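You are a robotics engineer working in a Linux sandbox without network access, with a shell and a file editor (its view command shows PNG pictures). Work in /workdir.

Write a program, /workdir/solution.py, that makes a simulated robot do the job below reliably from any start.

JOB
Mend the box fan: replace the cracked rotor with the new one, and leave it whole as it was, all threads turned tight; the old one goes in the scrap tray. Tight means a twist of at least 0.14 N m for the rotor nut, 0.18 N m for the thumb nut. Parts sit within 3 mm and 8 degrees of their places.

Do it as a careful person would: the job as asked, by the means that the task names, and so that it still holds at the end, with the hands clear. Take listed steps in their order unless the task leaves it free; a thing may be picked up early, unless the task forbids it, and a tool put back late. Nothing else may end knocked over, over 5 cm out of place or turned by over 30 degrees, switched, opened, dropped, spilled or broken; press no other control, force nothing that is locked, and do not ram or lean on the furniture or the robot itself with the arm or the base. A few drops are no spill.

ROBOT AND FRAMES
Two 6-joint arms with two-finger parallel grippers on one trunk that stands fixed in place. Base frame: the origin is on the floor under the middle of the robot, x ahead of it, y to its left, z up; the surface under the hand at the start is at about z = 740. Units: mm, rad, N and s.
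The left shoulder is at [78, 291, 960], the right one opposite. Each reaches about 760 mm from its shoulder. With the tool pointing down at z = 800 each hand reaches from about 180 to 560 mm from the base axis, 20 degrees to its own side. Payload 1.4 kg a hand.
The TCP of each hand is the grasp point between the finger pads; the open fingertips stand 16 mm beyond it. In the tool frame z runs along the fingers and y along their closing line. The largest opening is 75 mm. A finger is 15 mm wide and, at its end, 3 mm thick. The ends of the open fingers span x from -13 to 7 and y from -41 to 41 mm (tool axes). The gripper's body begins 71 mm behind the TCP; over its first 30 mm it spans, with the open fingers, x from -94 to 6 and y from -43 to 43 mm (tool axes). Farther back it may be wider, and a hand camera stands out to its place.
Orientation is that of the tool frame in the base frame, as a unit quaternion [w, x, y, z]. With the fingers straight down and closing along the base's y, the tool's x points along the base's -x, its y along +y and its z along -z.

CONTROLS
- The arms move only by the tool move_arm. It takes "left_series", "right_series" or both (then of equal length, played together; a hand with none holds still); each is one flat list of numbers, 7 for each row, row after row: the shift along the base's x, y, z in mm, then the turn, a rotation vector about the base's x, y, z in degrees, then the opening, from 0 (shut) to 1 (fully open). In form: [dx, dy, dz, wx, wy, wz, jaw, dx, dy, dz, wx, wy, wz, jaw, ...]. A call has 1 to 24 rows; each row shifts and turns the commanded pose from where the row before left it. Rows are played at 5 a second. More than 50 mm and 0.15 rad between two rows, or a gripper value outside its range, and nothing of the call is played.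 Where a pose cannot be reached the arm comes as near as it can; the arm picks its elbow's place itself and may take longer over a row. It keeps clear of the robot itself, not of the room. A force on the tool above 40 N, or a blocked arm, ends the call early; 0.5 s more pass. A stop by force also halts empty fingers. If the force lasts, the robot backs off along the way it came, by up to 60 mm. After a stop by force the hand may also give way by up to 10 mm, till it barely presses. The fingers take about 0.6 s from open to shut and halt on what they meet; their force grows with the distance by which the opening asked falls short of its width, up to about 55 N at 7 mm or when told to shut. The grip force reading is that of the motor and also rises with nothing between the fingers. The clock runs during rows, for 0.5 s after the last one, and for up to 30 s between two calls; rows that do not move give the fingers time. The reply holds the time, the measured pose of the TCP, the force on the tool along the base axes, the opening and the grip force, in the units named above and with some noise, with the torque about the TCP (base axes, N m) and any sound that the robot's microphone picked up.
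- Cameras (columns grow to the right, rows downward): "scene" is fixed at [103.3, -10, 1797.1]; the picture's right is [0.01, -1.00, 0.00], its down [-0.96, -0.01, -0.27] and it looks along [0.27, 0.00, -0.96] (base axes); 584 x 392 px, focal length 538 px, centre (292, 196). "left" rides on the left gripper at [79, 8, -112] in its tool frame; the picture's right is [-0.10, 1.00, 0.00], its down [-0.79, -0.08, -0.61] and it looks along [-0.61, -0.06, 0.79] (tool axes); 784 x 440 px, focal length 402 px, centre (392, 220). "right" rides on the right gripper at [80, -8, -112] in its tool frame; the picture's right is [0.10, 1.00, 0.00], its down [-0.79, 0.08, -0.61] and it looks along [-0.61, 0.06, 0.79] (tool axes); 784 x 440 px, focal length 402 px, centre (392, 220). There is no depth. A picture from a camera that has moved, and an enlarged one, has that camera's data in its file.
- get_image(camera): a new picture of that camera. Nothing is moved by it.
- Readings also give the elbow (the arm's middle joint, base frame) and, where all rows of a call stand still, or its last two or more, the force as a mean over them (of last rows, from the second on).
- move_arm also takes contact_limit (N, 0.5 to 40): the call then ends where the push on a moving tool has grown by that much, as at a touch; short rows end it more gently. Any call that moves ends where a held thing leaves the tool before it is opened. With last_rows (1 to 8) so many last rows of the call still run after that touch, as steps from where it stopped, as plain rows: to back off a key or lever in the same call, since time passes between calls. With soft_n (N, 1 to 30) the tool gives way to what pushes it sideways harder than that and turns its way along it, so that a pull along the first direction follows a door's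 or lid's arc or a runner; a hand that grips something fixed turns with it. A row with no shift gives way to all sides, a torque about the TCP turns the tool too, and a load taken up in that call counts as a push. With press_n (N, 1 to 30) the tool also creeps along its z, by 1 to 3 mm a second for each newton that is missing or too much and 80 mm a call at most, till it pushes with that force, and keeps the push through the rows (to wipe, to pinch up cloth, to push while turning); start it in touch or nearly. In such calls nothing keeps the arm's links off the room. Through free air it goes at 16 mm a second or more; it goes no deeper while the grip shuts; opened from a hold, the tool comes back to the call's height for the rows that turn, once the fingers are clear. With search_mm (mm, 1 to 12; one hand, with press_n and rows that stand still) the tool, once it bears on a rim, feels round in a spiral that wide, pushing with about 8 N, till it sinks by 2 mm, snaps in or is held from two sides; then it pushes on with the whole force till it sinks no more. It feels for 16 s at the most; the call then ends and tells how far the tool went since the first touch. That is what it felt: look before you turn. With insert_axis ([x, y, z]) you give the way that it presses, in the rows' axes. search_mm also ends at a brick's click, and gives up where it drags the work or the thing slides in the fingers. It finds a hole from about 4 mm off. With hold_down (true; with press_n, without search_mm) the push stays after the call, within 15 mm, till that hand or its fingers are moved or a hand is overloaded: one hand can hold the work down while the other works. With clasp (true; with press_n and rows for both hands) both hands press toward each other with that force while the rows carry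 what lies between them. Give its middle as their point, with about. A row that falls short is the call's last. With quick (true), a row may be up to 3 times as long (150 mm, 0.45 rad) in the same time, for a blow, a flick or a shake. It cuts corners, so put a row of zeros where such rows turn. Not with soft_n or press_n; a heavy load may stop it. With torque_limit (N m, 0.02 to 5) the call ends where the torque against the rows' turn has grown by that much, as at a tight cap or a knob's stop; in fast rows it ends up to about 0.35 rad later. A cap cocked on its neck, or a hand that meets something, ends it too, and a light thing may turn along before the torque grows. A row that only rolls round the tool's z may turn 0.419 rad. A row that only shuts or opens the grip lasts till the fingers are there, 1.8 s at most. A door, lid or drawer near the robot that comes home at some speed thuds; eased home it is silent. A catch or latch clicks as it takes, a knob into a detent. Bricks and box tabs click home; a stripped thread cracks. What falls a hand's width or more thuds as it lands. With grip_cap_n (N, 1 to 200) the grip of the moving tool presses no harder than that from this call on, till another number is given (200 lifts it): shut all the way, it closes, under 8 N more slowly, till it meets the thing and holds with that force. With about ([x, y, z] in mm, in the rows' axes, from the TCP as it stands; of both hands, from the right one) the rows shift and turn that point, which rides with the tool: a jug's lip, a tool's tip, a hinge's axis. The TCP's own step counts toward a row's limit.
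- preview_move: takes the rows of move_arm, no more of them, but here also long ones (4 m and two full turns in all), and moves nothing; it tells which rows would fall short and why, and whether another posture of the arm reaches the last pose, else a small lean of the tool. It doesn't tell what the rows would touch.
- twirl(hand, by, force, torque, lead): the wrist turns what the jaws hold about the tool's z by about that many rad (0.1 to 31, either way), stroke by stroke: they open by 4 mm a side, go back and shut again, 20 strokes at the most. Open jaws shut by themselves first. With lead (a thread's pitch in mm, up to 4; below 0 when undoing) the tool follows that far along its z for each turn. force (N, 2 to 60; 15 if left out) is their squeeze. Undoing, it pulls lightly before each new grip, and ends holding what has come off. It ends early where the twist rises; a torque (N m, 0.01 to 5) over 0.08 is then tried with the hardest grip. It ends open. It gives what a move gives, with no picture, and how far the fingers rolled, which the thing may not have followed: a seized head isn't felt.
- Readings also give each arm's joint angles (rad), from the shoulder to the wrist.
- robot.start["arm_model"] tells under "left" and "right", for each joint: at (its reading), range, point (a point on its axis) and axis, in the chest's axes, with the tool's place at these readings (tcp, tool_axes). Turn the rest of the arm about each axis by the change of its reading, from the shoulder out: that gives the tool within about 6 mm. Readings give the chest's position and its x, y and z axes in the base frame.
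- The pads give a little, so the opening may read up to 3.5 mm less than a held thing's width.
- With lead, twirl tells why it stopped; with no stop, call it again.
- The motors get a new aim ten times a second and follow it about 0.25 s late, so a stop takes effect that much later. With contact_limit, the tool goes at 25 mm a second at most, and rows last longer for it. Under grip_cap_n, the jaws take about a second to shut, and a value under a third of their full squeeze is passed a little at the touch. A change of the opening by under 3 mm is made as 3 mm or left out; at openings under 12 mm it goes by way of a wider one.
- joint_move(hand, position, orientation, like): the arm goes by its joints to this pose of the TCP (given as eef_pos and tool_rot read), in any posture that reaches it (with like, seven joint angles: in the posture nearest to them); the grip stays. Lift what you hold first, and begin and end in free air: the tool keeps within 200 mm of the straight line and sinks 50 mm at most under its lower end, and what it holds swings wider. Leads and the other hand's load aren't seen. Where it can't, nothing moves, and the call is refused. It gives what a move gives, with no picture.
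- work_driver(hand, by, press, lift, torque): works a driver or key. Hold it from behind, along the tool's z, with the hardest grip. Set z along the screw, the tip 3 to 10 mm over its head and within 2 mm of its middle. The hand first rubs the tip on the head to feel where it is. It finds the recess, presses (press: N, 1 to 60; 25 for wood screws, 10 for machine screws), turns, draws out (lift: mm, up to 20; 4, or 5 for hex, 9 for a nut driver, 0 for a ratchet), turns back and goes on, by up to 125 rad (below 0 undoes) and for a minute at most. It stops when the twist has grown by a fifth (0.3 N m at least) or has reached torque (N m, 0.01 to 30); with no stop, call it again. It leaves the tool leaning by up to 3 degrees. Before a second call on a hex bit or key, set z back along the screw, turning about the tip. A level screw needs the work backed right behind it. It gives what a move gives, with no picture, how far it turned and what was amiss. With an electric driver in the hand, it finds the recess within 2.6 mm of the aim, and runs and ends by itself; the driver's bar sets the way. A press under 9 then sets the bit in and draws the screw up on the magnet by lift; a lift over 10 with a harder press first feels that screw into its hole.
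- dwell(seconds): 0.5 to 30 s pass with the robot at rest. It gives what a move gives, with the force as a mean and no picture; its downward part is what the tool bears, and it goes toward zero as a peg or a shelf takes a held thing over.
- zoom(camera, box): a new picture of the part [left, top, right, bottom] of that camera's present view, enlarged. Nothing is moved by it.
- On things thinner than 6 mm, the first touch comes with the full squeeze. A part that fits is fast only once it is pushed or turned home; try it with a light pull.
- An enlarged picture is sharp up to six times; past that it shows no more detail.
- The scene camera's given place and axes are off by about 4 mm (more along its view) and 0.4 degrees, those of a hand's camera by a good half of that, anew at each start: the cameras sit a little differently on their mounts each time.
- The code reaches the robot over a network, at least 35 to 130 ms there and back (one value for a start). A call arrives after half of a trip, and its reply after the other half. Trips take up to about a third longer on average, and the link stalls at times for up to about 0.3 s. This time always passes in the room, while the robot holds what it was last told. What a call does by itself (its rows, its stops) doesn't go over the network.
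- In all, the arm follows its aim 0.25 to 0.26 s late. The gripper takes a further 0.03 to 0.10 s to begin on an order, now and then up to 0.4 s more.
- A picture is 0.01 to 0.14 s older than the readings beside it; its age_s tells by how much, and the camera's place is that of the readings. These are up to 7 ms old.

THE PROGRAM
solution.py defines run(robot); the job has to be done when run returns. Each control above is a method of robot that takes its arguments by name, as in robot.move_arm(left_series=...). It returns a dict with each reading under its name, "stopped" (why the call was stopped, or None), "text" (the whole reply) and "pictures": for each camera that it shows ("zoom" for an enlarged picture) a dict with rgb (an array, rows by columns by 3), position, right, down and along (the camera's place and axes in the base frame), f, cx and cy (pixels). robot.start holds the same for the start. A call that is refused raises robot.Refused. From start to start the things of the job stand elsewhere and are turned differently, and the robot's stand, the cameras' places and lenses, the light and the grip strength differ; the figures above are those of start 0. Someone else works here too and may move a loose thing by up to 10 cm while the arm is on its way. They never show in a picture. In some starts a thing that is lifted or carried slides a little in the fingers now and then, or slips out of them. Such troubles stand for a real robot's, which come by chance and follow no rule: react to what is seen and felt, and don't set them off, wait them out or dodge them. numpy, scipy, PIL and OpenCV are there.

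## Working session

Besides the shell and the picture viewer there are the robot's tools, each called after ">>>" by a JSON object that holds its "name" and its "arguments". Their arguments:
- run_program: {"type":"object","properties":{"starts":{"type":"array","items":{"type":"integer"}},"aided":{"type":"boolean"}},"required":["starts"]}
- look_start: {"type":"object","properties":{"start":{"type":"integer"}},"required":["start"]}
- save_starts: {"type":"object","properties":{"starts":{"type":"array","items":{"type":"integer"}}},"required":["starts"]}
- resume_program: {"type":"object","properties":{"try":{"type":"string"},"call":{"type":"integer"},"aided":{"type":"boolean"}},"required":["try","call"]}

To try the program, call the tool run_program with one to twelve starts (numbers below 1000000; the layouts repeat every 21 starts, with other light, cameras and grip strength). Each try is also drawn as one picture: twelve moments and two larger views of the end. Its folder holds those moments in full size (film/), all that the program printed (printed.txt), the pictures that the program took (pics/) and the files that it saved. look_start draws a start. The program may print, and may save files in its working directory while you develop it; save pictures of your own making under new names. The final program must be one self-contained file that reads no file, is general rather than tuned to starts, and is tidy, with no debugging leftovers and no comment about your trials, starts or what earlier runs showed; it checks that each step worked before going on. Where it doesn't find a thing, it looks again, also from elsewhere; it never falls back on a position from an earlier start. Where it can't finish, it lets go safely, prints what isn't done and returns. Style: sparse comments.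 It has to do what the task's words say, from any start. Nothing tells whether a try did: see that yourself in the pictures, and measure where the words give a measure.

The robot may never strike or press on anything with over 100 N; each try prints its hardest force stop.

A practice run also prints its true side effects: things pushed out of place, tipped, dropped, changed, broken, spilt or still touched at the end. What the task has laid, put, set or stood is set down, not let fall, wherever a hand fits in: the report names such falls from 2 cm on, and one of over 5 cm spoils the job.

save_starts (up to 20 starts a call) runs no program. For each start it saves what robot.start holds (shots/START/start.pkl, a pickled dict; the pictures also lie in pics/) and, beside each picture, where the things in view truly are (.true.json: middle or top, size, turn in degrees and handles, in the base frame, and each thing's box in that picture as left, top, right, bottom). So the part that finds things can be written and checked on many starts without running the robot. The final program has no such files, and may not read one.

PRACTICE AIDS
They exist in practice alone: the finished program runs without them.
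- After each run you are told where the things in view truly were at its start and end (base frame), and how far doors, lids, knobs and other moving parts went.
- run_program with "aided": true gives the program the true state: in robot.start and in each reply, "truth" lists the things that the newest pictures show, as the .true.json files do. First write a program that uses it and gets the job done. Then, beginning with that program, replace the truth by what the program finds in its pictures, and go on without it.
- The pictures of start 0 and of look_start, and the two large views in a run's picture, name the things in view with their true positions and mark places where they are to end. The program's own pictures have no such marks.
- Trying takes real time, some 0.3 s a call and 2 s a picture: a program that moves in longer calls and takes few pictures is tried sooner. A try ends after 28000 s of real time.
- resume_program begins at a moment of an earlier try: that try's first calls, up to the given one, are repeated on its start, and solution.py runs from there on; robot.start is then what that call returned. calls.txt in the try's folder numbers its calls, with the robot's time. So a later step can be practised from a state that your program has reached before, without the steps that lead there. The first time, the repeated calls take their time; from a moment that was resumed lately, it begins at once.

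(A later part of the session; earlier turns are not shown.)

```bash
cd /workdir && sed -n 1,620p solution.py
```

```text
"""Swap the cracked rotor of a box fan, guided by the two hand cameras.

Lengths are in mm; yaw and pitch of a tool are in degrees.
"""
import copy
import functools
import itertools
import re

import cv2
import numpy as np
from scipy.spatial.transform import Rotation

UP = np.array([0.0, 0.0, 1.0])
TABLE = 740.0
TABLE_COLOUR = np.array([67.0, 100.0, 132.0])
GLARE_HUE = np.array([1.0, 1.2, 1.16])  # what is overexposed passes for both green and pale
CELL = 2.5
GRID = np.stack(np.meshgrid(np.arange(120, 760, CELL), np.arange(-700, 700, CELL), [0], indexing="ij"), -1)[:, :, 0]


class Trouble(Exception):
    """A step did not work out."""


# ---------------------------------------------------------------- geometry

def rot(vector):
    return Rotation.from_rotvec(vector).as_matrix()


def rotvec(matrix):
    return Rotation.from_matrix(matrix).as_rotvec()


def spin(degrees):
    return rot(UP * np.radians(degrees))


def unit(vector):
    return vector / (np.linalg.norm(vector, axis=-1, keepdims=True) + 1e-12)


def heading(vector):
    return np.degrees(np.arctan2(vector[1], vector[0]))


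def wrap(angle, period=360):
    return (angle + period / 2) % period - period / 2


def apart(a, b):
    """Distance as seen from above."""
    return np.linalg.norm((np.asarray(a) - b)[..., :2], axis=-1)


def at_height(point, z):
    return np.array([point[0], point[1], z])


def cheapest(cost):
    """The place of the table's grid where a cost is least."""
    return GRID[np.unravel_index(cost.argmin(), cost.shape)]


def ring(radius, z, count, start=0.0, end=360.0):
    a = np.radians(start + (np.arange(count) + 0.5) / count * (end - start))
    return np.stack([radius * np.cos(a), radius * np.sin(a), np.full(count, float(z))], 1)


class Pose:
    def __init__(self, t=(0, 0, 0), R=np.eye(3)):
        self.t, self.R = np.array(t, float), R

    def __call__(self, points):
        return np.asarray(points, float) @ self.R.T + self.t

    def __matmul__(self, other):
        return Pose(self(other.t), self.R @ other.R)

    def __add__(self, shift):
        return Pose(self.t + shift, self.R)

    def inverse(self):
        return Pose(-self.R.T @ self.t, self.R.T)

    def nudged(self, step, pivot):
        """Shifted by step[:3] and turned by step[3:] about the pivot."""
        turn = rot(step[3:6])
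        return Pose(turn @ (self.t - pivot) + pivot + step[:3], turn @ self.R)

    def step_to(self, other, pivot):
        change = other @ self.inverse()
        return np.concatenate([change(pivot) - pivot, rotvec(change.R)])

    @property
    def yaw(self):
        return heading(self.R[:, 0])

    @property
    def angle(self):
        return np.degrees(np.linalg.norm(rotvec(self.R)))

    @property
    def tilt(self):
        return np.degrees(np.arccos(np.clip(self.R[2, 2], -1, 1)))


def standing(point, yaw=0.0):
    return Pose(point, spin(yaw))


def spread(shift, turn, axes=np.eye(3)):
    """Covariance of a pose from its likely errors (mm, degrees) along the given axes."""
    both = np.kron(np.eye(2), axes)
    return both @ np.diag(np.concatenate([shift, np.radians(turn)]) ** 2) @ both.T


# ---------------------------------------------------------------- pictures

def above(value, level, width):
    return 1 / (1 + np.exp(np.clip((level - value) / width, -30, 30)))


def tones(rgb):
    """Brightness, and the log ratios of green to red and of green to blue."""
    log = np.log(np.maximum(rgb, 0) + 3.0)
    return rgb.mean(-1), log[..., 1] - log[..., 0], log[..., 1] - log[..., 2]


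def colour(bright=(None, None), to_red=(None, None), to_blue=(None, None)):
    def test(rgb):
        score = 1.0
        for value, (low, high), width in zip(tones(rgb), (bright, to_red, to_blue), (7, 0.028, 0.025)):
            if low is not None:
                score = score * above(value, low, width)
            if high is not None:
                score = score * above(-value, -high, width)
        return score * np.ones(rgb.shape[:-1])
    return test


@functools.lru_cache(None)
def other(test):
    return lambda rgb: 1 - test(rgb)


def either(first, second):
    return lambda rgb: np.maximum(first(rgb), second(rgb))


def between(inner, outer=None):
    """Test for an edge from one colour to another, or to anything else."""
    outer = outer or other(inner)
    return lambda inside, outside: inner(inside) * outer(outside)


ANY = colour()
BLUE = colour(to_red=(0.17, None), to_blue=(None, -0.15))
TABLE_TOP = colour(to_red=(0.17, 0.8), to_blue=(None, -0.15))
GREEN = colour((45, None), (0.14, None), (-0.04, None))
DARK = colour((None, 102), (-0.12, 0.2), (-0.17, None))
PALE = colour((80, None), (-0.12, 0.22), (-0.17, 0.17))
BROWN = colour((35, None), (-0.3, 0.08), (0.22, None))
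ORANGE = either(colour((25, None), (-1.0, -0.3), (0.25, None)), colour((60, None), (-1.0, 0.2), (0.52, None)))
RED = colour((25, None), (None, -0.5), (None, 0.22))
WARM = colour((15, None), (None, -0.05), (-0.02, None))
COOL = colour(to_red=(0.08, None))


def dark_rim(inside, outside):
    bright = inside.mean(-1)
    return np.maximum(DARK(inside), above(-bright, -26, 3)) * np.maximum(
        (BLUE(outside) + RED(outside)) * above(bright, 26, 3), above(outside.mean(-1) - 1.2 * bright, 4, 2))


def orange_rim(inside, outside):
    return np.maximum(ORANGE(inside) * (1 - ORANGE(outside)), WARM(inside) * COOL(outside))


class View:
    """A picture, colour-balanced on the table top, with the pose of its camera."""

    def __init__(self, picture, camera, gain=None):
        rgb = picture["rgb"].astype(np.float32)
        small = cv2.blur(rgb, (5, 5))[::4, ::4]
        bright, to_red, to_blue = tones(small)
        table = small[(to_blue < -0.14) & (to_red > 0.12) & (bright > 40)]
        if len(table) > 300:
            gain = TABLE_COLOUR / np.median(table, 0)
        self.gain = np.ones(3) if gain is None else gain
        glare = above(np.minimum(rgb[..., 1], rgb[..., 2] + 8), 238, 4)[..., None]
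        rgb = rgb * self.gain
        self.rgb = (rgb + glare * np.maximum(0, rgb[..., :1] * GLARE_HUE - rgb)).astype(np.float32)
        self.camera, self.focal = camera, picture["f"]
        self.centre = np.array([picture["cx"], picture["cy"]]) - 0.5
        self.clear = np.zeros(rgb.shape[:2], np.float32)
        self.clear[4:-4, 4:-4] = 1

    def project(self, points):
        local = (np.asarray(points, float) - self.camera.t) @ self.camera.R
        return local[..., :2] / np.maximum(local[..., 2:], 1) * self.focal + self.centre

    def ray(self, pixels):
        flat = (np.asarray(pixels, float) - self.centre) / self.focal
        return unit(np.concatenate([flat, np.ones_like(flat[..., :1])], -1)) @ self.camera.R.T

    def on_plane(self, pixels, z):
        ray = self.ray(pixels)
        return self.camera.t + ray * (z - self.camera.t[2]) / np.minimum(ray[..., 2:], -0.02)

    def sample(self, image, pixels):
        grid = pixels.reshape(len(pixels), -1, 2).astype(np.float32)
        values = cv2.remap(image, grid[..., 0], grid[..., 1], cv2.INTER_LINEAR)
        return values.reshape(pixels.shape[:-1] + image.shape[2:])

    def outline(self, points):
        return cv2.convexHull(np.clip(self.project(points), -5000, 5000).astype(np.int32))

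    def without(self, solids):
        view = copy.copy(self)
        view.clear = self.clear.copy()
        for solid in solids:
            if ((solid - self.camera.t) @ self.camera.R[:, 2]).max() > 20:
                cv2.fillConvexPoly(view.clear, self.outline(solid), 0)
        return view

    def chart(self, test, z):
        """How well each place of the table's grid, raised to z, matches a colour, and whether it is in view."""
        pixels = self.project(GRID + UP * z)
        seen = (self.sample(self.clear, pixels) > 0.99) & (apart(GRID, self.camera.t) < 2.5 * (self.camera.t[2] - z))
        return (test(self.sample(cv2.blur(self.rgb, (3, 3)), pixels)) * seen).astype(np.float32), seen

    def spots(self, test, z, inner, outer, count=5, least=0.25):
        """Places where a disc of one colour lies within a band of table or tray, best first."""
        match, seen = self.chart(test, z)
        clutter = np.maximum(match, seen - self.chart(BLUE, z)[0] - self.chart(RED, z)[0])
        reach = int(outer[1] / CELL) + 1
        radius = CELL * np.hypot(*np.mgrid[-reach:reach + 1, -reach:reach + 1])

        def mean(values, kernel, least_seen):
            kernel = (kernel / kernel.sum()).astype(np.float32)
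            share = cv2.filter2D(seen.astype(np.float32), -1, kernel)
            return cv2.filter2D(values, -1, kernel) / np.maximum(share, least_seen)

        score = mean(match, radius <= inner, 0.7) - mean(clutter, (radius >= outer[0]) & (radius <= outer[1]), 0.3)
        places = []
        while len(places) < count and score.max() > least:
            places.append(cheapest(-score) + UP * z)
            score[apart(GRID, places[-1]) < outer[0]] = 0
        return places


# ---------------------------------------------------------------- fitting models to pictures

class Edges:
    """Points on a model's edges: place, tangent, outward side, and a test of the colours across."""

    def __init__(self):
        self.rows = np.zeros((0, 11))
        self.tests = []

    point = property(lambda self: self.rows[:, 0:3])
    along = property(lambda self: self.rows[:, 3:6])
    out = property(lambda self: self.rows[:, 6:9])
    kind = property(lambda self: self.rows[:, 9])
    loose = property(lambda self: self.rows[:, 10:])

    def add(self, points, along, out, test, loose=False):
        if test not in self.tests:
            self.tests.append(test)
        rows = np.zeros((len(points), 11))
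        rows[:, 0:3], rows[:, 3:6], rows[:, 6:9] = points, along, out
        rows[:, 9:] = self.tests.index(test), loose
        self.rows = np.vstack([self.rows, rows])

    def line(self, a, b, out, test, count, margin=0.04, loose=False):
        share = np.linspace(margin, 1 - margin, count)[:, None]
        self.add(a + share * (b - a), unit(b - a), out, test, loose)

    def circle(self, centre, radius, test, count, start=0.0, end=360.0, side=1):
        out = ring(1, 0, count, start, end)
        self.add(centre + radius * out, np.cross(UP, out), side * out, test)

    def silhouette(self, solid, eye, test, spacing=1.5):
        corners = solid[cv2.convexHull(flatten(solid, solid, eye), returnPoints=False)[:, 0]]
        closed = np.vstack([corners, corners[:1]])
        steps = np.diff(closed, axis=0)
        length = np.concatenate([[0], np.cumsum(np.linalg.norm(steps, axis=1))])
        marks = np.arange(spacing / 2, length[-1], spacing)
        points = np.stack([np.interp(marks, length, axis) for axis in closed.T], 1)
        self.add(points, unit(steps[np.searchsorted(length, marks) - 1]), unit(points - solid.mean(0)), test)

    def keep(self, chosen):
        self.rows = self.rows[chosen]
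        return self


def flatten(points, solid, eye):
    """Points as seen from the eye, in mm on a plane through the solid."""
    towards = solid.mean(0) - eye
    across = unit(np.cross(towards, [0.3, 0.9, 0.1]))
    rays = points - eye
    rays = rays * (towards @ towards / np.maximum(rays @ towards, 1))[:, None]
    return (rays @ np.stack([across, np.cross(unit(towards), across)], 1)).astype(np.float32)


def covered(points, solid, eye, margin=0.0):
    """Which points lie within a convex solid's outline, seen from the eye."""
    hull = cv2.convexHull(flatten(solid, solid, eye))
    depths = [cv2.pointPolygonTest(hull, (float(u), float(v)), True) for u, v in flatten(points, solid, eye)]
    return np.array(depths) > -margin


def find_edges(view, edges, pose, reach):
    """For each model point, the best edge pixel within reach, its normal and its strength."""
    pixels = view.project(pose(edges.point))
    tangent = unit(view.project(pose(edges.point + 0.1 * edges.along)) - pixels)
    normal = tangent[:, ::-1] * [1, -1]
    normal *= np.sign(((view.project(pose(edges.point + 0.1 * edges.out)) - pixels) * normal).sum(1))[:, None]
    offsets = np.arange(-reach - 4, reach + 5)
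    probes = pixels[:, None] + offsets[None, :, None] * normal[:, None]
    profile = sum(view.sample(view.rgb, probes + k * tangent[:, None]) for k in (-1.5, -0.5, 0.5, 1.5)) / 4

    def at(shift):
        return profile[:, 4 + shift:len(offsets) - 4 + shift]

    inside, outside = (at(-2) + at(-3)) / 2, (at(2) + at(3)) / 2
    slope = [((at(k + 1) - at(k - 1)) * unit(outside - inside)).sum(-1) for k in (-1, 0, 1)]
    score = np.minimum(slope[1], np.linalg.norm(outside - inside, axis=-1))
    score = np.minimum(score, 60 + 0.1 * score) * ((slope[1] >= slope[0]) & (slope[1] > slope[2]))
    score *= np.sqrt(130 / np.clip((inside + outside).mean(-1), 40, 130))
    for kind, test in enumerate(edges.tests):
        chosen = edges.kind == kind
        score[chosen] *= test(inside[chosen], outside[chosen])
    score *= view.sample(view.clear, probes[:, 4:-4]) > 0.99
    best = np.argmax(score * np.exp(-0.5 * (offsets[4:-4] / (0.8 * reach + 0.5)) ** 2), 1)
    rows = np.arange(len(pixels))
    before, peak, after = (s[rows, best] for s in slope)
    fraction = np.clip(0.5 * (before - after) / np.minimum(before - 2 * peak + after, -1e-6), -0.6, 0.6)
    return pixels + (offsets[4 + best] + fraction)[:, None] * normal, normal, score[rows, best]


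class Fit:
    """The pose of an edge model that best agrees with a view and with what was expected."""

    LOOSE = np.array([0.8, 0.8, 0.01])

    def __init__(self, view, model, expected, cov, pivot, start=None, reaches=(8, 5, 3, 2, 2)):
        weight = np.diag(np.concatenate([np.zeros(6), self.LOOSE ** -2]))
        weight[:6, :6] = np.linalg.inv(cov)
        state = np.concatenate([expected.step_to(start or expected, pivot), np.zeros(3)])
        probes = np.diag([1e-2] * 3 + [1e-4] * 3 + [1e-2, 1e-2, 1e-4])
        for reach in reaches:
            pose = expected.nudged(state, pivot)
            edges = model(pose.inverse()(view.camera.t))
            edges.keep(view.sample(view.clear, view.project(pose(edges.point))) > 0.99)
            self.visible = len(edges.rows)
            if self.visible < 8:
                self.pose, self.cov, self.good, self.share = pose, cov, 0, 0.0
                return
            goal, normal, strength = find_edges(view, edges, pose, reach + 2 * int(edges.loose.any()))

            def misses(s):
                shift = np.append(s[6:8], 0) + s[8] * np.cross(UP, edges.point)
                pixels = view.project(expected.nudged(s, pivot)(edges.point + edges.loose * shift))
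                return ((pixels - goal) * normal).sum(1)

            for rounds in range(4):
                miss = misses(state)
                slopes = np.stack([(misses(state + p) - miss) / p.sum() for p in probes], 1)
                trust = (strength > 7) / (1 + (miss / max(0.6, reach / (2 + rounds))) ** 2) ** 2
                trust /= (1.5 * max(1, reach / 2)) ** 2
                information = slopes.T @ (slopes * trust[:, None]) + weight
                state = state - np.linalg.solve(information, slopes.T @ (trust * miss) + weight @ state)
        self.pose = expected.nudged(state, pivot)
        self.cov = np.linalg.inv(information)[:6, :6]
        self.good = int(((strength > 7) & (np.abs(misses(state)) < 1)).sum())
        self.share = self.good / self.visible


def best(fits):
    return max(fits, key=lambda fit: fit.good)


def align(view, patches, poses, span, step=4, slide=False):
    """Of the poses, each swung about the camera or slid along the table by up to span pixels, the best in colour."""
    half = int(span / step)
    size = 2 * half + 1
    small = cv2.resize(view.rgb, None, fx=2 / step, fy=2 / step, interpolation=cv2.INTER_AREA)
    maps, best_score, best = {}, -np.inf, None
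    for pose in poses:
        scores = np.zeros((size, size))
        for points, test in patches(pose.inverse()(view.camera.t)):
            if test not in maps:
                match = cv2.resize(test(small) - 0.45, None, fx=0.5, fy=0.5, interpolation=cv2.INTER_AREA)
                maps[test] = np.pad(match * cv2.resize(view.clear, match.shape[::-1]), size)
            image = maps[test]
            for u, v in np.round((view.project(pose(points)) + 0.5) / step - 0.5).astype(int) + size - half:
                if 0 <= u <= image.shape[1] - size and 0 <= v <= image.shape[0] - size:
                    scores += image[v:v + size, u:u + size]
        if scores.max() > best_score:
            best_score, best = scores.max(), (pose, np.unravel_index(scores.argmax(), scores.shape))
    pose, (row, column) = best
    pixel = view.project(pose.t) + (np.array([column, row]) - half) * step
    if slide:
        return Pose(view.on_plane(pixel, pose.t[2]), pose.R)
    swing = np.cross(unit(pose.t - view.camera.t), view.ray(pixel))
    return pose.nudged(np.concatenate([np.zeros(3), swing]), view.camera.t)


# ---------------------------------------------------------------- the fingers, as the hand camera sees them

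CAMERA_MOUNT = Pose([79.27, 7.79, -110.96], Rotation.from_matrix(
    [[-0.0973, -0.7871, -0.6092], [0.9953, -0.077, -0.0596], [0, -0.6121, 0.7908]]).as_matrix())
FINGER_CORNERS = np.array([
    [5.75, -2.55, 16.14], [5.88, -7.33, -11.34], [6.29, -25.74, -56.36], [4.26, -0.3, 17.07],
    [-7.8, 0.57, 13.35], [-55.31, -2.45, -40.03], [5.45, 2.75, 16.74], [6.13, 7.38, -11.88],
    [5.71, 23.47, -49.1], [3.53, 25.14, -62.87], [3.45, 0.46, 18.37], [-9.55, -0.33, 11.5],
    [-45.08, 1.85, -28.63], [7.83, -31.02, -64.37], [7.67, -11.47, -64.25]])
FINGER_LINES = [
    (0, 1, (0, -1, 0), 12), (1, 2, (0, -1, 0), 25), (3, 4, (0, 1, 0), 5), (4, 5, (0, 1, 0), 25),
    (6, 7, (0, 1, 0), 12), (7, 8, (0, 1, 0), 20), (8, 9, (0, 1, 0), 10), (10, 11, (0, -1, 0), 5),
    (11, 12, (0, -1, 0), 25), (13, 14, (0, 0, 1), 12), (0, 3, (1, 0, 1), 2), (6, 10, (1, 0, 1), 2)]


def finger_corners(gap, mirror):
    corners = FINGER_CORNERS.copy()
    corners[:6, 1] -= gap / 2
    corners[6:, 1] += gap / 2
    return corners * [1, mirror, 1]


def finger_edges(gap, mirror):
    edges, corners, rim = Edges(), finger_corners(gap, mirror), between(DARK)
    for a, b, out, count in FINGER_LINES:
        edges.line(corners[a], corners[b], np.multiply(out, [1, mirror, 1]), rim, count, 0.15 if count > 2 else 0.35)
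    return edges


def mask_fingers(view, mount, gap, mirror):
    tool = view.camera @ mount.inverse()
    pixels = view.project(tool(finger_corners(gap, mirror)))
    for chain in ([2, 1, 0, 3, 4, 5], [9, 8, 7, 6, 10, 11, 12]):
        side = pixels[chain]
        shape = np.vstack([side, [side[-1, 0], 9000], [side[0, 0], 9000]]).astype(np.int32)
        cv2.fillPoly(view.clear, [shape], 0)
        cv2.polylines(view.clear, [shape], True, 0, 7)
    cv2.fillConvexPoly(view.clear, view.outline(tool(block((6, 6), (-200, 200), (-100, -62)))), 0)


# ---------------------------------------------------------------- the fan (origin on the table, under the shaft)

def block(xs, ys, zs):
    return np.array(list(itertools.product(xs, ys, zs)), float)


def lathe(*rings):
    return np.vstack([ring(radius, z, 36) for radius, z in rings])


PLATE = np.array([80.1, 94.8, 7.0])
CASE_HALF, CASE_CORNER, CASE_TOP, CASE_HOLE = 70.0, 11.4, 60.4, 61.7
CORNERS = np.array([[1, 1, 0], [-1, 1, 0], [-1, -1, 0], [1, -1, 0]], float)
STUDS = 57 * CORNERS
SIDES = np.array([[1, 0, 0], [0, 1, 0], [-1, 0, 0], [0, -1, 0]], float)
CASE_SOLID = np.vstack([lathe((CASE_CORNER, 8), (CASE_CORNER, CASE_TOP)) + c * (CASE_HALF - CASE_CORNER)
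                        for c in CORNERS])
FAN_BOX = block((-72, 72), (-72, 72), (0, 84))
FAN_SOLID = np.vstack([block((-84, 84), (-99, 99), (0, 28)), FAN_BOX])


def fan_edges(eye, hole):
    edges, straight = Edges(), CASE_HALF - CASE_CORNER
    on_green, off_green, off_plate = between(GREEN, GREEN), between(GREEN), between(PALE)
    for out in SIDES:
        along = np.cross(UP, out)
        middle, half = out * PLATE + UP * PLATE, along * PLATE
        edges.line(middle - half, middle + half, out, off_plate, 24, loose=True)
    edges.keep(~covered(edges.point, CASE_SOLID, eye, 2))
    for out in SIDES:
        middle, half = out * CASE_HALF + UP * CASE_TOP, np.cross(UP, out) * straight
        edges.line(middle - half, middle + half, out, on_green if eye @ out > CASE_HALF + 8 else off_green, 40, 0.01)
    for k, corner in enumerate(CORNERS):
        centre = corner * straight + UP * CASE_TOP
        edges.circle(centre, CASE_CORNER, between(GREEN, ANY), 8, 90 * k, 90 * k + 90)
        slant = np.degrees(np.arccos(CASE_CORNER / max(apart(eye, centre), CASE_CORNER)))
        for angle in heading(eye - centre) + np.array([-slant, slant]):
            out = spin(angle)[:, 0]
            if (out * corner)[:2].min() > 0:
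                edges.line(centre + CASE_CORNER * out - 40 * UP, centre + CASE_CORNER * out, out, off_green, 12)
    if hole:
        edges.circle(UP * CASE_TOP, CASE_HOLE, between(GREEN, ANY), 90, side=-1)
    return edges


def fan_patches(eye):
    """Points that should look green, pale and blue."""
    grid = block(np.arange(-66, 67, 6), np.arange(-66, 67, 6), (CASE_TOP,))
    green = [grid[(apart(grid, 0) > 66) & (np.min([apart(grid, stud) for stud in STUDS], 0) > 16)]]
    pale, blue = [], []
    run = np.linspace(-1, 1, 15)[:, None]
    for out in SIDES:
        along = np.cross(UP, out) * run
        if eye @ out > CASE_HALF + 5:
            green += [out * CASE_HALF + 55 * along + UP * z for z in (35, 52)]
        pale.append((out + along) * (PLATE - 4) + UP * PLATE)
        blue += [(out + along) * (PLATE + margin) for margin in (6, 14)]
        if eye @ out < CASE_HALF:
            blue.append((out + 0.7 * along) * (CASE_HALF + 6) + UP * CASE_TOP)
    pale, blue = np.vstack(pale), np.vstack(blue)
    blue = blue[~covered(blue, CASE_SOLID, eye, 2) & ~covered(blue, block(*np.outer(PLATE, [-1, 1])), eye, 2)]
    return [(np.vstack(green), GREEN), (pale[~covered(pale, CASE_SOLID, eye, 2)], PALE), (blue, BLUE)]


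# ---------------------------------------------------------------- loose parts (origin in the middle of the underside)

class Part:
    """A thing on the table or in the fan. The parts of the fan are gripped from above, across a round head.

    width: what the fingers read on the head; grip: its height; squeeze: how much less is asked of the fingers;
    mark: height, radius and surrounding band of the patch of colour by which it is found;
    period: the turn that makes it look the same; stem: how far it slides down its stud or shaft;
    slants: the tilts at which it can lie on its side.
    """

    period, travel, squeeze, margin, enough = 0, 0.0, 4.5, 15.0, 0.55

    def __init__(self, name, tint, seat=(0, 0, 0), mounted=True):
        self.name, self.tint = name, tint
        self.rim = {DARK: dark_rim, ORANGE: orange_rim}.get(tint, between(tint))
        self.seat, self.mounted = np.array(seat, float), mounted
        self.pose, self.lost, self.toppled, self.rise = None, not mounted, False, 0.0

    @property
    def handle(self):
        point = self.pose(UP * self.grip)
        return at_height(point, self.lowest(self.pose) + 15) if self.toppled else point

    def lowest(self, pose):
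        return pose(np.vstack(self.solids))[:, 2].min()

    def rests(self, place):
        """The ways in which it may lie at a place of the table."""
        yaws = (0 if self.pose is None else self.pose.yaw) + np.arange(-4, 4) / 8 * self.period
        return [standing(at_height(place, TABLE), yaw) for yaw in yaws]

    def edges(self, eye):
        edges = Edges()
        for solid in self.solids:
            first = len(edges.rows)
            edges.silhouette(solid, eye, self.rim, max(1.5, self.radius / 25))
            seen = np.ones(len(edges.rows), bool)
            for cover in self.solids:
                if cover is not solid:
                    seen[first:] &= ~covered(edges.point[first:], cover, eye, 0.3)
            edges.keep(seen)
        return edges

    def patches(self, eye):
        rim = self.edges(eye)
        sideways = unit(np.cross(rim.along, rim.point - eye))
        sideways *= np.sign((sideways * rim.out).sum(1))[:, None] * np.resize(self.bands, len(sideways))[:, None]
        return [(rim.point - sideways, self.tint), (rim.point + sideways, other(self.tint))]


class Nut(Part):
    """Right-hand thread of 1 mm pitch; it rests on the thread's start at `travel` over its seat."""

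    travel, stem, radius, margin, bands = 6.0, 6.0, 14.0, 28.0, (2,)

    def rests(self, place):
        turns = [(0, 0), (0, 180), *itertools.product(range(0, 360, 24), self.slants)]
        poses = [Pose(R=spin(yaw) @ rot([0, np.radians(tilt), 0])) for yaw, tilt in turns]
        return [pose + at_height(place - pose(UP * self.height / 2), TABLE - self.lowest(pose)) for pose in poses]


class ThumbNut(Nut):
    width, height, grip, twist, slants = 24.1, 20.0, 14.0, 0.18, (63, 90)
    mark = (14, 10, (27, 34))
    solids = [lathe((12, 8.5), (12.7, 9.3), (12.7, 18.9), (11.9, 19.7)), lathe((8, 0), (8, 9))]


class RotorNut(Nut):
    width, height, grip, twist, slants = 26.1, 15.0, 10.5, 0.14, (90,)
    mark = (8, 11, (25, 32))
    solids = [lathe((12.7, 0), (13.6, 0.8), (13.6, 14), (12.6, 15))]


class Rotor(Part):
    width, height, grip, radius, stem, period = 34.3, 22.0, 21.8, 57.0, 34.0, 360 / 7
    mark, enough = (7, 46, (64, 76)), 0.45
    hub = lathe((18, 0), (18, 21), (17, 22))
    blade = np.array([spin(angle) @ [radius, 0, z] for radius, angle, z in [
        (18, 6.0, 10.3), (33, 13.0, 10.8), (47.9, 16.5, 10.8), (54.7, 12.9, 9.6), (57, 7.7, 8.1),
        (57, -8.3, 4.3), (55, -14.4, 2.7), (48.1, -22.1, 1.3), (33, -26.0, 1.4), (18, -31.5, 1.5)]])
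    blades = np.einsum("kij,nj->kni", [spin(k * 360 / 7) for k in range(7)], blade)
    solids = [hub, *blades]

    def edges(self, eye):
        edges = Edges()
        for blade in self.blades:
            for a, b in zip(blade, blade[1:]):
                edges.line(a, b, unit((a + b) / 2 - blade.mean(0)), self.rim, int(apart(a, b) / 3.5) + 1, 0.2)
        edges.keep(~covered(edges.point, self.hub, eye, 1))
        edges.circle(UP * 22, 17, between(ANY, ANY), 24)
        return edges

    def patches(self, eye):
        inner = np.vstack([blade.mean(0) + 0.7 * (blade - blade.mean(0)) for blade in self.blades])
        gaps = np.vstack([ring(62, 6, 42), ring(50, 6, 7, -3, 357), ring(55, 6, 7, -1, 359)])
        return [(np.vstack([inner, ring(12, 22, 12)]), self.tint),
                (gaps[~covered(gaps, self.hub, eye, 1)], other(self.tint))]


class Guard(Part):
    width, height, grip, radius, stem, period, squeeze = 28.2, 14.0, 13.0, 90.0, 15.0, 90.0, 6.0
    mark = (9, 11, (26, 34))
    knob = lathe((15, 0), (15, 12.3), (14, 13.3))
    eyelet = lathe((8.5, 0), (8.5, 3))
```

```bash
cd /workdir && sed -n 620,1200p solution.py
```

```text
    eyelet = lathe((8.5, 0), (8.5, 3))
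    wires = [block((radius - 0.9, radius + 0.9), (-radius / 11, radius / 11), (2, 3.5)) @ spin(angle)
             for radius in np.arange(20.9, 63, 6) for angle in range(0, 360, 10)]
    solids = [knob, *(eyelet + STUDS[:, None]), *wires]

    def edges(self, eye):
        edges, metal = Edges(), between(other(BLUE), ANY)
        wires = np.vstack([ring(radius, 2.75, 36) for radius in (62.9, 50.9, 38.9)])
        along = unit(np.cross(UP, wires))
        for side in (-1, 1):
            out = side * unit(np.cross(along, wires - eye))
            edges.add(wires + 0.62 * out, along, out, metal)
        for stud in STUDS:
            edges.circle(stud + 3 * UP, 8.5, metal, 28)
            edges.circle(stud + 3 * UP, 3.5, metal, 12, side=-1)
        edges.keep(~covered(edges.point, self.knob, eye, 1))
        edges.silhouette(self.knob, eye, self.rim)
        return edges

    def patches(self, eye):
        flank = ring(15, 5, 8, heading(eye) - 60, heading(eye) + 60)
        return [(np.vstack([ring(12, 13, 16), ring(6, 13, 6), flank]), GREEN),
                (np.vstack([ring(6.2, 3, 12) + stud for stud in STUDS]), other(BLUE)),
                (np.vstack([ring(13, 1.5, 12) + stud for stud in STUDS]), BLUE)]


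class Tray(Part):
    height, half, radius, floor, period = 35.0, 85.0, 115.0, 4.0, 90.0
    mark, bands = (20, 75, (125, 140)), (2.5, 6, 2.5, 15)
    solids = [np.vstack([lathe((6, 0), (7, 35)) + 78 * corner for corner in CORNERS])]


# ---------------------------------------------------------------- the arms

GRIP = Pose([-1.5, 0, 10])
FULL_GAP = 75.0
CARRY_HEIGHT = TABLE + 122
CAMERA_LEAST_X, CAMERA_LEAST_RADIUS = 178.0, 150.0
TOUCH = 10.0


def aim(point, yaw, pitch):
    """Pose of the grip point, the fingers down and the wrist leaning by pitch toward the camera's side."""
    return Pose(point, spin(yaw) @ rot([0, -np.radians(pitch), 0]) @ np.diag([-1.0, 1, -1]))


def tool_yaw(pose):
    return heading(pose.R[:, 1]) - 90


def hand_shape(gap):
    """Points on the outside of the open fingers, the gripper's body and the camera."""
    front, back = [[6, 3, 17], [6, 8, -12], [6, 26, -56]], [[-9, 3, 12], [-30, 6, -12], [-55, 8, -40]]
    finger = np.vstack([np.linspace(a, b, 9) for edge in (front, back) for a, b in zip(edge, edge[1:])])
    finger = np.vstack([finger, finger * [1, 0, 1]]) + [0, gap / 2, 0]
    body = block(np.linspace(-94, 6, 21), np.linspace(-48, 48, 21), (-52,))
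    camera = block(np.linspace(-24, 24, 9), np.linspace(-28, 28, 11), (-24, 24)) + CAMERA_MOUNT.t * [1, 0, 1]
    return np.vstack([finger, finger * [1, -1, 1], body, camera]) - GRIP.t


class Chain:
    """Kinematics of one arm, up to the grip point."""

    def __init__(self, start, side):
        model = start["arm_model"][side]
        chest = Pose(start["chest position"], np.array(start["chest axes"]).T)
        self.used = [i for i, (low, high) in enumerate(model["range"]) if high > low]
        self.home = np.array(model["at"])[self.used]
        self.limits = np.array(model["range"])[self.used]
        self.points = chest(model["point"])[self.used]
        self.axes = unit(np.array(model["axis"])[self.used] @ chest.R.T)
        self.grip = chest @ Pose(model["tcp"], rot(rotvec(np.array(model["tool_axes"]).T))) @ GRIP

    def forward(self, joints):
        """The grip's pose and its Jacobian."""
        link, axes, points = Pose(), [], []
        for axis, point, turn in zip(self.axes, self.points, rot(self.axes * (joints - self.home)[:, None])):
            axes.append(link.R @ axis)
            points.append(link(point))
            link = link @ Pose(point - turn @ point, turn)
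        pose = link @ self.grip
        return pose, np.vstack([np.cross(axes, pose.t - points).T, np.transpose(axes)])

    def inverse(self, goal, joints):
        scale = np.array([1, 1, 1, 200, 200, 200])
        for _ in range(30):
            pose, jacobian = self.forward(joints)
            miss, jacobian = pose.step_to(goal, pose.t) * scale, jacobian * scale[:, None]
            if np.linalg.norm(miss) < 0.1:
                break
            step = np.linalg.solve(jacobian.T @ jacobian + 25 * np.eye(6), jacobian.T @ miss)
            joints = joints + step / max(1, np.abs(step).max() / 0.4)
        inside = (joints > self.limits[:, 0] + 0.08).all() and (joints < self.limits[:, 1] - 0.08).all()
        return joints, np.linalg.norm(miss) < 0.5 and inside and joints[2] > 0.6


class Drift:
    """Kalman filter of how the true grip pose, taken against the fan's case, differs from the reading.

    States: offset, slope and play of each joint; shift of the tool; shift and turn of the base; the case's slack.
    """

    PLAY = np.radians([0.2, 0.12, 0.15, 0.15, 0.15, 0.2])
    SLACK = np.array([0.7, 0.7, np.radians(0.5)])
    MIDDLE = np.array([0.7, 0.7, 1.3, 1.1, 1.57, 0.5])

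    def __init__(self, chain):
        self.chain, self.last, self.pivot = chain, chain.home, np.zeros(3)
        self.state = np.zeros(28)
        self.cov = self.first_cov = np.diag(np.concatenate([
            np.radians([1.5, 1.5, 1.5, 2.5, 2, 3] + [0.3] * 6), self.PLAY,
            [1, 1, 1, 20, 20, 5, np.radians(3)], self.SLACK]) ** 2)

    def doubt(self):
        self.cov = self.cov + 0.15 * self.first_cov

    def memory(self, joints):
        return np.exp(-np.abs(joints - self.last) / 0.25)

    def correct(self, reading, joints):
        """The likely true pose, and its slopes by the states."""
        offset, slope, play, tool, base, slack = np.split(self.state, [6, 12, 18, 21, 25])
        lever = joints - self.MIDDLE
        plain, _ = self.chain.forward(joints)
        bent, jacobian = self.chain.forward(joints + offset + slope * lever + play * self.memory(joints))
        pose = Pose(reading.t + bent.t - plain.t + bent.R @ tool, bent.R @ plain.R.T @ reading.R)
        pose = pose.nudged(np.array([*(base[:2] + slack[:2]), base[2], 0, 0, base[3] + slack[2]]), self.pivot)
        frame = np.column_stack([np.eye(6, 3), np.concatenate([np.cross(UP, pose.t - self.pivot), UP])])
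        slopes = [jacobian, jacobian * lever, jacobian, np.eye(6, 3) @ bent.R, frame, frame[:, [0, 1, 3]]]
        return pose, np.hstack(slopes)

    def advance(self, reading, joints):
        """Let play and slack wander; returns the covariance of the pose."""
        keep = np.concatenate([np.ones(12), self.memory(joints), np.ones(7), np.full(3, 0.85)])
        size = np.concatenate([np.zeros(12), self.PLAY, np.zeros(7), self.SLACK])
        self.state, self.last = self.state * keep, joints
        self.cov = self.cov * np.outer(keep, keep) + np.diag((1.1 - keep ** 2) * size ** 2)
        slopes = self.correct(reading, joints)[1]
        return slopes @ self.cov @ slopes.T

    def learn(self, reading, joints, seen, seen_cov):
        for _ in range(3):
            pose, slopes = self.correct(reading, joints)
            prior = slopes @ self.cov @ slopes.T
            gain = self.cov @ slopes.T @ np.linalg.inv(prior)
            self.state = self.state + gain @ pose.step_to(seen, pose.t)
        shrink = np.eye(28) - gain @ slopes
        self.cov = shrink @ self.cov @ shrink.T + gain @ seen_cov @ gain.T


class Hand:
    def __init__(self, robot, side):
        self.robot, self.side, self.mirror = robot, side, 1 if side == "left" else -1
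        self.chain = Chain(robot.start, side)
        self.drift = Drift(self.chain)
        flip = np.diag([1, self.mirror, 1])
        self.mount = Pose(flip @ CAMERA_MOUNT.t, flip @ CAMERA_MOUNT.R @ np.diag([self.mirror, 1, 1]))
        self.read(robot.start)
        self.command, self.asked_gap = self.reading, FULL_GAP
        self.gain, self.resting, self.barred = None, False, []
        self.part, self.hold, self.pitch = None, None, None

    def read(self, reply):
        w, x, y, z = reply[self.side + "_tool_rot"]
        self.reading = Pose(reply[self.side + "_eef_pos"], Rotation.from_quat([x, y, z, w]).as_matrix()) @ GRIP
        self.joints = np.array(reply[self.side + "_joint angles"])[self.chain.used]
        self.gap, self.squeeze = reply[self.side + "_opening"], reply[self.side + "_grasp_force"]

    @property
    def pose(self):
        return self.drift.correct(self.reading, self.joints)[0]

    @property
    def camera(self):
        return self.eye(self.pose)

    def eye(self, grip):
        return grip @ GRIP.inverse() @ self.mount

    def bearing(self, point):
        return heading(point - self.chain.points[0])

    def distance(self, point):
        return apart(point, self.chain.points[0])

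    def grips(self, part):
        least = part.height - 4 if part.toppled else part.width - 2.5
        return self.squeeze > 8 and least < self.gap < part.width + 2.5

    def load(self):
        """The solids of the held part."""
        return [(self.pose @ self.hold)(solid) for solid in self.part.solids] if self.part else []

    def solve(self, goal, joints=None):
        """The reading at which the grip is truly at the goal, its joints, and whether the arm can go there."""
        reading = goal
        if joints is None:
            joints = self.chain.inverse(aim(goal.t, self.bearing(goal.t), 20), self.chain.home)[0]
        for _ in range(3):
            joints, fine = self.chain.inverse(reading, joints)
            error = self.drift.correct(reading, joints)[0] @ reading.inverse()
            reading = error.inverse() @ goal
        camera = self.eye(reading).t
        fine = fine and camera[0] > CAMERA_LEAST_X and self.distance(camera) > CAMERA_LEAST_RADIUS
        barred = any(apart(goal.t, pose.t) < 25 and (goal @ pose.inverse()).angle < 12 for pose in self.barred)
        return reading, joints, fine and not barred

    def comes_down(self, goal):
        """Whether the hand can work at a pose, with the elbow well bent, and rise straight from it."""
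        if self.distance(goal.t) > 640:
            return False
        _, joints, fine = self.solve(goal)
        return fine and joints[2] > 0.85 and self.solve(Pose(at_height(goal.t, CARRY_HEIGHT), goal.R), joints)[2]

    def sweep(self, point, pitch):
        """The range of yaw through which the tool can turn about an upright axis."""
        middle, ends = self.bearing(point), []
        for side in (-1, 1):
            reach = 0
            for step in (54, 27, 14, 7, 4):
                reach += step * self.comes_down(aim(point, middle + side * (reach + step), pitch))
            ends.append(middle + side * reach)
        return ends

    def path(self, start, goal, step=45.0, turn=8.0):
        yaws = [self.bearing(p.t) + wrap(tool_yaw(p) - self.bearing(p.t)) for p in (start, goal)]
        lean = spin(-yaws[0]) @ start.R
        bend = rotvec(spin(-yaws[1]) @ goal.R @ lean.T)
        angle = np.hypot(yaws[1] - yaws[0], np.degrees(np.linalg.norm(bend)))
        count = int(np.ceil(max(np.linalg.norm(goal.t - start.t) / step, angle / turn, 0.5)))
        return [Pose(start.t + s * (goal.t - start.t), spin(yaws[0] + s * (yaws[1] - yaws[0])) @ rot(s * bend) @ lean)
                for s in np.arange(1, count + 1) / count]

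    def play(self, steps, **options):
        """Play poses and finger gaps. Returns whether a limit given in the options ended the move."""
        rows, joints = [], self.joints
        for step in steps:
            move, count = np.zeros(6), 1
            if isinstance(step, Pose):
                goal, joints, _ = self.solve(step, joints)
                before, after = self.command @ GRIP.inverse(), goal @ GRIP.inverse()
                move = before.step_to(after, before.t) * np.repeat([1, 180 / np.pi], 3)
                count = int(max(np.linalg.norm(move[:3]) / 49, np.linalg.norm(move[3:]) / 8.5)
                            / (3 if options.get("quick") else 1)) + 1
                self.command = goal
            else:
                self.asked_gap = step
            rows += [[*(move / count), self.asked_gap / FULL_GAP]] * count
        self.resting = False
        for first in range(0, len(rows), 24):
            options[self.side + "_series"] = np.ravel(rows[first:first + 24]).tolist()
            reply = self.robot.move_arm(**options)
            self.read(reply)
            reason = reply["stopped"] or ("a pose is out of reach" if "out of reach" in reply["text"] else "")
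            if reason:
                self.command, self.asked_gap = self.reading, rows[first][6] * FULL_GAP
                if "was asked" in reason or "torque" in reason:
                    return True
                if "out of reach" in reply["text"]:
                    self.barred += [self.pose, *[step for step in steps if isinstance(step, Pose)][-1:]]
                raise Trouble(reason)
            if re.search(self.side + r" [a-z ]*leant", reply["text"]):
                raise Trouble(f"the {self.side} arm touches something")
        return False

    def go(self, goal, step=45.0, **options):
        return self.play(self.path(self.pose, goal, step, 22 if options.get("quick") else 8), **options)

    def feel(self, goal, step, limit=TOUCH):
        """Go gently; returns whether something stopped the tool. Friction fakes a touch, but not twice in a place."""
        stops = []
        while self.go(goal, step, contact_limit=limit):
            stops.append(self.pose.t)
            if len(stops) > 5 or len(stops) > 1 and np.linalg.norm(stops[-1] - stops[-2]) < 1.5:
                return True
        return False

    def straddle(self, goal, part):
        """Lower the open fingers round a part."""
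        if self.feel(goal, 5, 1.4 * TOUCH) and self.pose.t[2] > goal.t[2] + 4:
            raise Trouble(f"the fingers did not get round the {part.name}")

    def route(self, *stops):
        """The poses on the way through the stops, and how many of them the arm can't reach."""
        poses, joints, misses = [], self.joints, 0
        for a, b in zip((self.pose, *stops), stops):
            if np.linalg.norm(a.step_to(b, a.t)) > 1e-3:
                poses += self.path(a, b, 45, 8 if self.part else 20)
        for pose in poses:
            _, joints, fine = self.solve(pose, joints)
            misses += not fine
        return poses, misses

    def travel(self, goal, gap=None):
        """Up, across and down to a pose in free air, at an easy pitch on the way if need be."""
        poses, _ = self.route(goal)
        if apart(self.pose.t, goal.t) > 12 or abs(wrap(tool_yaw(self.pose) - tool_yaw(goal))) > 10:
            self.rise()
            high = goal + UP * max(0, CARRY_HEIGHT - goal.t[2])
            first, last = (aim(pose.t + 10 * UP, tool_yaw(pose), 15) for pose in (self.pose, high))
            routes = [self.route(*detour, high, goal) for detour in ([], [first], [last], [first, last])]
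            poses, _ = min(routes, key=lambda route: route[1])
        self.play(([] if gap in (None, self.asked_gap) else [gap]) + poses, quick=not self.part)
        self.catch_up(0.5)

    def peer(self, point, yaw, pitch):
        """Go to a high point, leaning more than asked if need be; returns whether it is within reach."""
        for more in (0, 5, 10, 15, 25):
            if self.solve(aim(point, yaw, pitch + more))[2]:
                self.travel(aim(point, yaw, pitch + more))
                return True
        return False

    def catch_up(self, share):
        """Take the lag of the free tool into account from now on."""
        self.command = self.command.nudged(share * self.command.step_to(self.reading, self.command.t), self.command.t)

    def settle(self, goal, within=0.6, tries=4):
        """Work off the lag; returns whether there was none to begin with."""
        for count in range(tries):
            shift, turn = np.split(self.pose.step_to(goal, goal.t), 2)
            if max(apart(shift, 0), abs(shift[2]) / 2, 70 * np.linalg.norm(turn)) < within:
                return count == 0
            self.catch_up(0.7)
            self.go(goal)
        return False

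    def rise(self):
        if self.pose.t[2] < CARRY_HEIGHT - 5:
            self.go(Pose(at_height(self.pose.t, CARRY_HEIGHT), self.pose.R))

    def let_go(self):
        gap, self.part = self.part.width + (11 if self.part.mounted else 18), None
        self.play([gap, gap])

    def rest(self):
        if not self.resting:
            self.travel(aim([330, 335 * self.mirror, TABLE + 270], 0, 15))
            self.resting = True

    def look(self, fingers=False):
        self.read(self.robot.dwell(seconds=0.5))
        view = View(self.robot.get_image(camera=self.side)["pictures"][self.side], self.camera, self.gain)
        self.gain = view.gain
        if not fingers:
            mask_fingers(view, self.mount, self.gap, self.mirror)
        return view

    def calibrate(self):
        """Find from the fingers' outline how the camera sits on its mount; returns whether that worked."""
        view = self.look(fingers=True)
        view.camera, cov = self.mount, spread([2, 2, 4], [0.17] * 3, self.mount.R)
        starts = map(Pose, block((-3, 0, 3), (-3, 0, 3), (-10, -5, 0, 5, 10)) @ self.mount.R.T)
        fit = best(Fit(view, lambda eye: finger_edges(self.gap, self.mirror), Pose(), cov, self.mount.t, start,
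                       (22, 14, 8, 4, 2, 2)) for start in starts)
        if fit.share > 0.7:
            self.mount = fit.pose.inverse() @ self.mount
        return fit.share > 0.7


# ---------------------------------------------------------------- what stands where

LOOKOUTS = [(340, 120, 200, -15, -8), (330, 330, 200, 0, -8), (400, 360, 200, 15, 5), (400, 250, 220, -35, 0)]
SIDE_LOOKOUTS = [(270, 380, 200, -75, 5), (270, 120, 200, 50, 5)]
NEARBY = 150.0


class Scene:
    """The fan, its parts and the bare table, as far as the hand cameras have seen them."""

    def __init__(self, robot, hands):
        self.robot, self.hands = robot, hands
        self.thumb_nuts = [ThumbNut(f"{rank} thumb nut", DARK, stud + 63 * UP)
                           for rank, stud in zip(("first", "second", "third", "fourth"), STUDS)]
        self.guard = Guard("guard", GREEN, 60 * UP)
        self.rotor_nut = RotorNut("rotor nut", ORANGE, 43.7 * UP)
        self.old_rotor = Rotor("cracked rotor", BROWN, 22 * UP)
        self.new_rotor = Rotor("new rotor", PALE, 22 * UP, mounted=False)
        self.tray = Tray("scrap tray", RED, mounted=False)
        self.parts = [*self.thumb_nuts, self.guard, self.rotor_nut, self.old_rotor, self.new_rotor, self.tray]
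        self.fan = None
        self.bare = np.zeros(GRID.shape[:2], bool)

    def seat(self, part):
        return self.fan(part.seat + UP * part.rise)

    def held(self):
        return [hand.part for hand in self.hands if hand.part]

    def lying(self):
        return [part for part in self.parts if not (part.mounted or part.lost or part in self.held())]

    def alone(self, hand):
        for other_hand in self.hands:
            if other_hand is not hand:
                other_hand.rest()

    def lookouts(self, hands=None, stops=LOOKOUTS):
        """Visit high poses from which the whole table shows."""
        for hand in hands or self.hands:
            self.alone(hand)
            for x, y, z, yaw, pitch in stops:
                if hand.peer([x, y * hand.mirror, TABLE + z], yaw * hand.mirror, pitch):
                    yield hand

    # ------------------------------------------------------------ the fan

    def fan_model(self, eye):
        return fan_edges(eye, hole=self.guard in self.lying())

    def hunt(self, view, expected, cov, pivot):
        """Fit the fan from starts all round the expected pose."""
        def fit_from(start):
            return Fit(view, self.fan_model, expected, cov, pivot, start, (12, 8, 5, 3, 2, 2))

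        fit = best(map(fit_from, (expected, align(view, fan_patches, [expected], 80))))
        for radius in (7, 3.5):
            if fit.share < 0.85:
                fit = best([fit, *(fit_from(fit.pose + view.camera.R @ shift) for shift in ring(radius, 0, 6))])
        return fit

    def spot_fan(self, hand):
        view = hand.look()
        for place in view.spots(GREEN, TABLE + CASE_TOP, 85, (110, 140), 3, 0.1):
            rough = align(view, fan_patches, [standing(at_height(place, TABLE), yaw) for yaw in range(-90, 90, 10)], 48)
            fit = self.hunt(view, rough, spread([15] * 3, [5, 5, 8]), rough.t)
            if fit.share > 0.72 and fit.good > 110:
                level = fit.pose.nudged(np.concatenate([np.zeros(3), np.cross(fit.pose.R[:, 2], UP)]), hand.pose.t)
                self.fan = standing(at_height(level.t, TABLE), level.yaw)
                for each in self.hands:
                    each.drift.pivot = self.fan.t
                for part in self.parts:
                    if part.mounted:
                        part.pose = standing(self.seat(part), self.fan.yaw)
                return True
        return False

    def find_fan(self):
        if not any(map(self.spot_fan, itertools.chain(self.hands, self.lookouts()))):
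            raise Trouble("the fan is nowhere to be seen")

    def look(self, hand):
        """Take a picture; where the fan shows in it, correct the hand's pose by it."""
        view = hand.look()
        cov = hand.drift.advance(hand.reading, hand.joints)
        view.camera, pose = hand.camera, hand.pose
        hidden = [nut.pose(solid) for nut in self.thumb_nuts if nut.mounted for solid in nut.solids]
        rest = view.without(hidden + hand.load())
        fit = Fit(rest, self.fan_model, self.fan, cov, pose.t)
        if fit.share < 0.82 and fit.visible > 30:
            far = self.hunt(rest, self.fan, cov + spread([6] * 3, [1.5] * 3), pose.t)
            fit = best([fit, Fit(rest, self.fan_model, self.fan, cov, pose.t, far.pose)])
            if far.share > 0.75 and far.good > max(40 if far.share > 0.9 else 60, 1.1 * fit.good):
                hand.drift.doubt()
                fit = far
        view.shows_fan = (fit.share > 0.72 and fit.good > 35) or (fit.share > 0.55 and fit.good > 70)
        if view.shows_fan:
            hand.drift.learn(hand.reading, hand.joints, self.fan @ fit.pose.inverse() @ pose, fit.cov)
            view.camera = hand.camera
        return view

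    def sight(self, hand):
        view = self.look(hand)
        if not view.shows_fan:
            raise Trouble("the fan is not where it was")
        return view

    def gauge(self, view, nut):
        """How far a nut stands over its seat, or None if it can't be made out."""
        expected = standing(self.seat(nut))
        cov = spread([0.3, 0.3, 3], [0.3, 0.3, 0.1])
        fit = Fit(view, nut.edges, expected, cov, expected.t, reaches=(12, 6, 3, 2, 2))
        if view.shows_fan and fit.share > 0.5 and fit.good > 15:
            return nut.rise + fit.pose.t[2] - expected.t[2]
        return None

    # ------------------------------------------------------------ loose things

    def screens(self, eye, point):
        """The solids of the fan and the tray, where they may stand between the eye and a point outside them."""
        solids = []
        for pose, solid in ((self.fan, FAN_BOX), (self.tray.pose, self.tray.solids[0])):
            if pose is not None:
                here, there = (SIDES @ pose.inverse()(each) > solid[:, 0].max() for each in (point, eye))
                if here.any() and not (here & there).any():
                    solids.append(pose(solid))
        return solids

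    def match(self, view, part, poses, span, rigour=1.0):
        """Fit a part that lies about in one of the poses; None if it doesn't."""
        if part is not self.tray:
            view = view.without(self.screens(view.camera.t, poses[0].t))
        rough = align(view, part.patches, poses, span, 2 if part.radius < 20 else 4, slide=True)
        cov = spread([6, 6, 2.5], [0.7, 0.7, 12 if rough.tilt > 30 else 6 if part.period else 0.1])
        fit = best(Fit(view, part.edges, start, cov, start(UP * part.height / 2)) for start in (rough, poses[0]))
        plain = fit.share > rigour * part.enough and fit.good > rigour * 20
        return fit if plain and np.trace(fit.cov[:2, :2]) < 8 else None

    def places(self, view, part):
        """Where something of a part's colour and size shows, apart from what is known."""
        height, inner, outer = part.mark
        known = [each for each in self.lying() if each is not part and each.tint is part.tint]
        return [place for place in view.without([self.fan(FAN_SOLID)]).spots(part.tint, TABLE + height, inner, outer)
                if all(apart(place, each.pose.t) > 20 for each in known)]

    def follow(self, view, part, rigour=1.0):
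        """Update the pose of a loose thing that lies about where it did; returns the fit, if it does."""
        pose = part.pose if part.toppled else standing(part.pose.t, part.pose.yaw)
        fit = self.match(view, part, [pose], 24, rigour)
        if fit:
            part.pose = fit.pose
        return fit

    def locate(self, view, part):
        """Look for a flat loose thing all over a view; returns the fit, if it shows there."""
        if not part.lost and (fit := self.follow(view, part)):
            return fit
        places = [(place, 0.8 * part.radius) for place in self.places(view, part)]
        for place, span in places + ([(part.pose.t, 200)] if part.pose else []):
            for share in (1, 0.5):
                place = align(view, part.patches, part.rests(place), share * span, slide=True).t
            if fit := self.match(view, part, part.rests(place), 24):
                part.pose, part.lost = fit.pose, False
                return fit
        return None

    def circle(self, place, height, back, pitches):
        """Views of a place from up to three sides."""
        hand, poses = min(self.hands, key=lambda each: each.distance(place)), []
        for yaw in hand.bearing(place) + np.arange(-90, 91, 15):
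            options = (aim(at_height(place, height) - back * spin(yaw)[:, 0], yaw, pitch) for pitch in pitches)
            poses += itertools.islice((pose for pose in options if hand.solve(pose)[2]), 1)
        poses = [pose for pose in poses if not any(covered(place[None], solid, hand.eye(pose).t, 8)[0]
                                                   for solid in self.screens(hand.eye(pose).t, place))] or poses
        for index in dict.fromkeys((len(poses) // 2, 0, len(poses) - 1) if poses else ()):
            self.alone(hand)
            hand.travel(poses[index])
            yield self.look(hand).without(hand.load())

    def examine(self, nut, place):
        """Tell how a nut lies at a place; returns whether it is there at all."""
        views = list(self.circle(place, CARRY_HEIGHT, 70, (25, 10)))
        guesses = [[fit for view in views if (fit := self.match(view, nut, [rest], 24))] for rest in nut.rests(place)]
        scores = [sum(fit.share - 0.4 + 0.03 * (fit.pose.tilt < 30) for fit in fits) for fits in guesses]
        if max(scores) > 0.22 * len(views):
            nut.pose = best(guesses[np.argmax(scores)]).pose
            nut.lost, nut.toppled = False, nut.pose.tilt > 30
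        return not nut.lost

    def overview(self):
        """A picture from the fixed camera, with the arms out of the way."""
        for hand in self.hands:
            hand.rest()
        picture = self.robot.get_image(camera="scene")["pictures"]["scene"]
        axes = np.array([picture[axis] for axis in ("right", "down", "along")])
        view = View(picture, Pose(picture["position"], rot(rotvec(axes.T))))
        rough = align(view, fan_patches, [self.fan], 24, 2)
        fit = Fit(view, self.fan_model, rough, spread([5] * 3, [0.3, 0.3, 3]), rough.t, reaches=(3, 2, 2))
        if fit.share > 0.4:
            view.camera = self.fan @ fit.pose.inverse() @ view.camera
        return view.without([solid for hand in self.hands for solid in hand.load()])

    def glances(self, place):
        """Views in which a lost thing may show, first from round the place where it was last."""
        hands = self.hands
        if place is not None:
            hands = sorted(hands, key=lambda each: each.distance(place))
            yield from self.circle(place, TABLE + 170, 70, (5, 15, 30))
        yield self.overview()
        for hand in self.lookouts(hands, LOOKOUTS + SIDE_LOOKOUTS):
            yield self.look(hand).without(hand.load())

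    def reseated(self, part):
        """Whether a lost part sits in its place on the fan."""
        part.rise = part.travel
        seat = self.seat(part)
        hand = min(self.hands, key=lambda each: each.distance(seat))
        self.alone(hand)
        hand.peer(at_height(seat, CARRY_HEIGHT), hand.bearing(seat), 15)
        view, cov = self.look(hand), spread([1, 1, 1.5], [1, 1, 4 if part.period else 0.1])
        fit = best(Fit(view, part.edges, standing(seat, pose.yaw), cov, seat) for pose in part.rests(seat)[:8])
```

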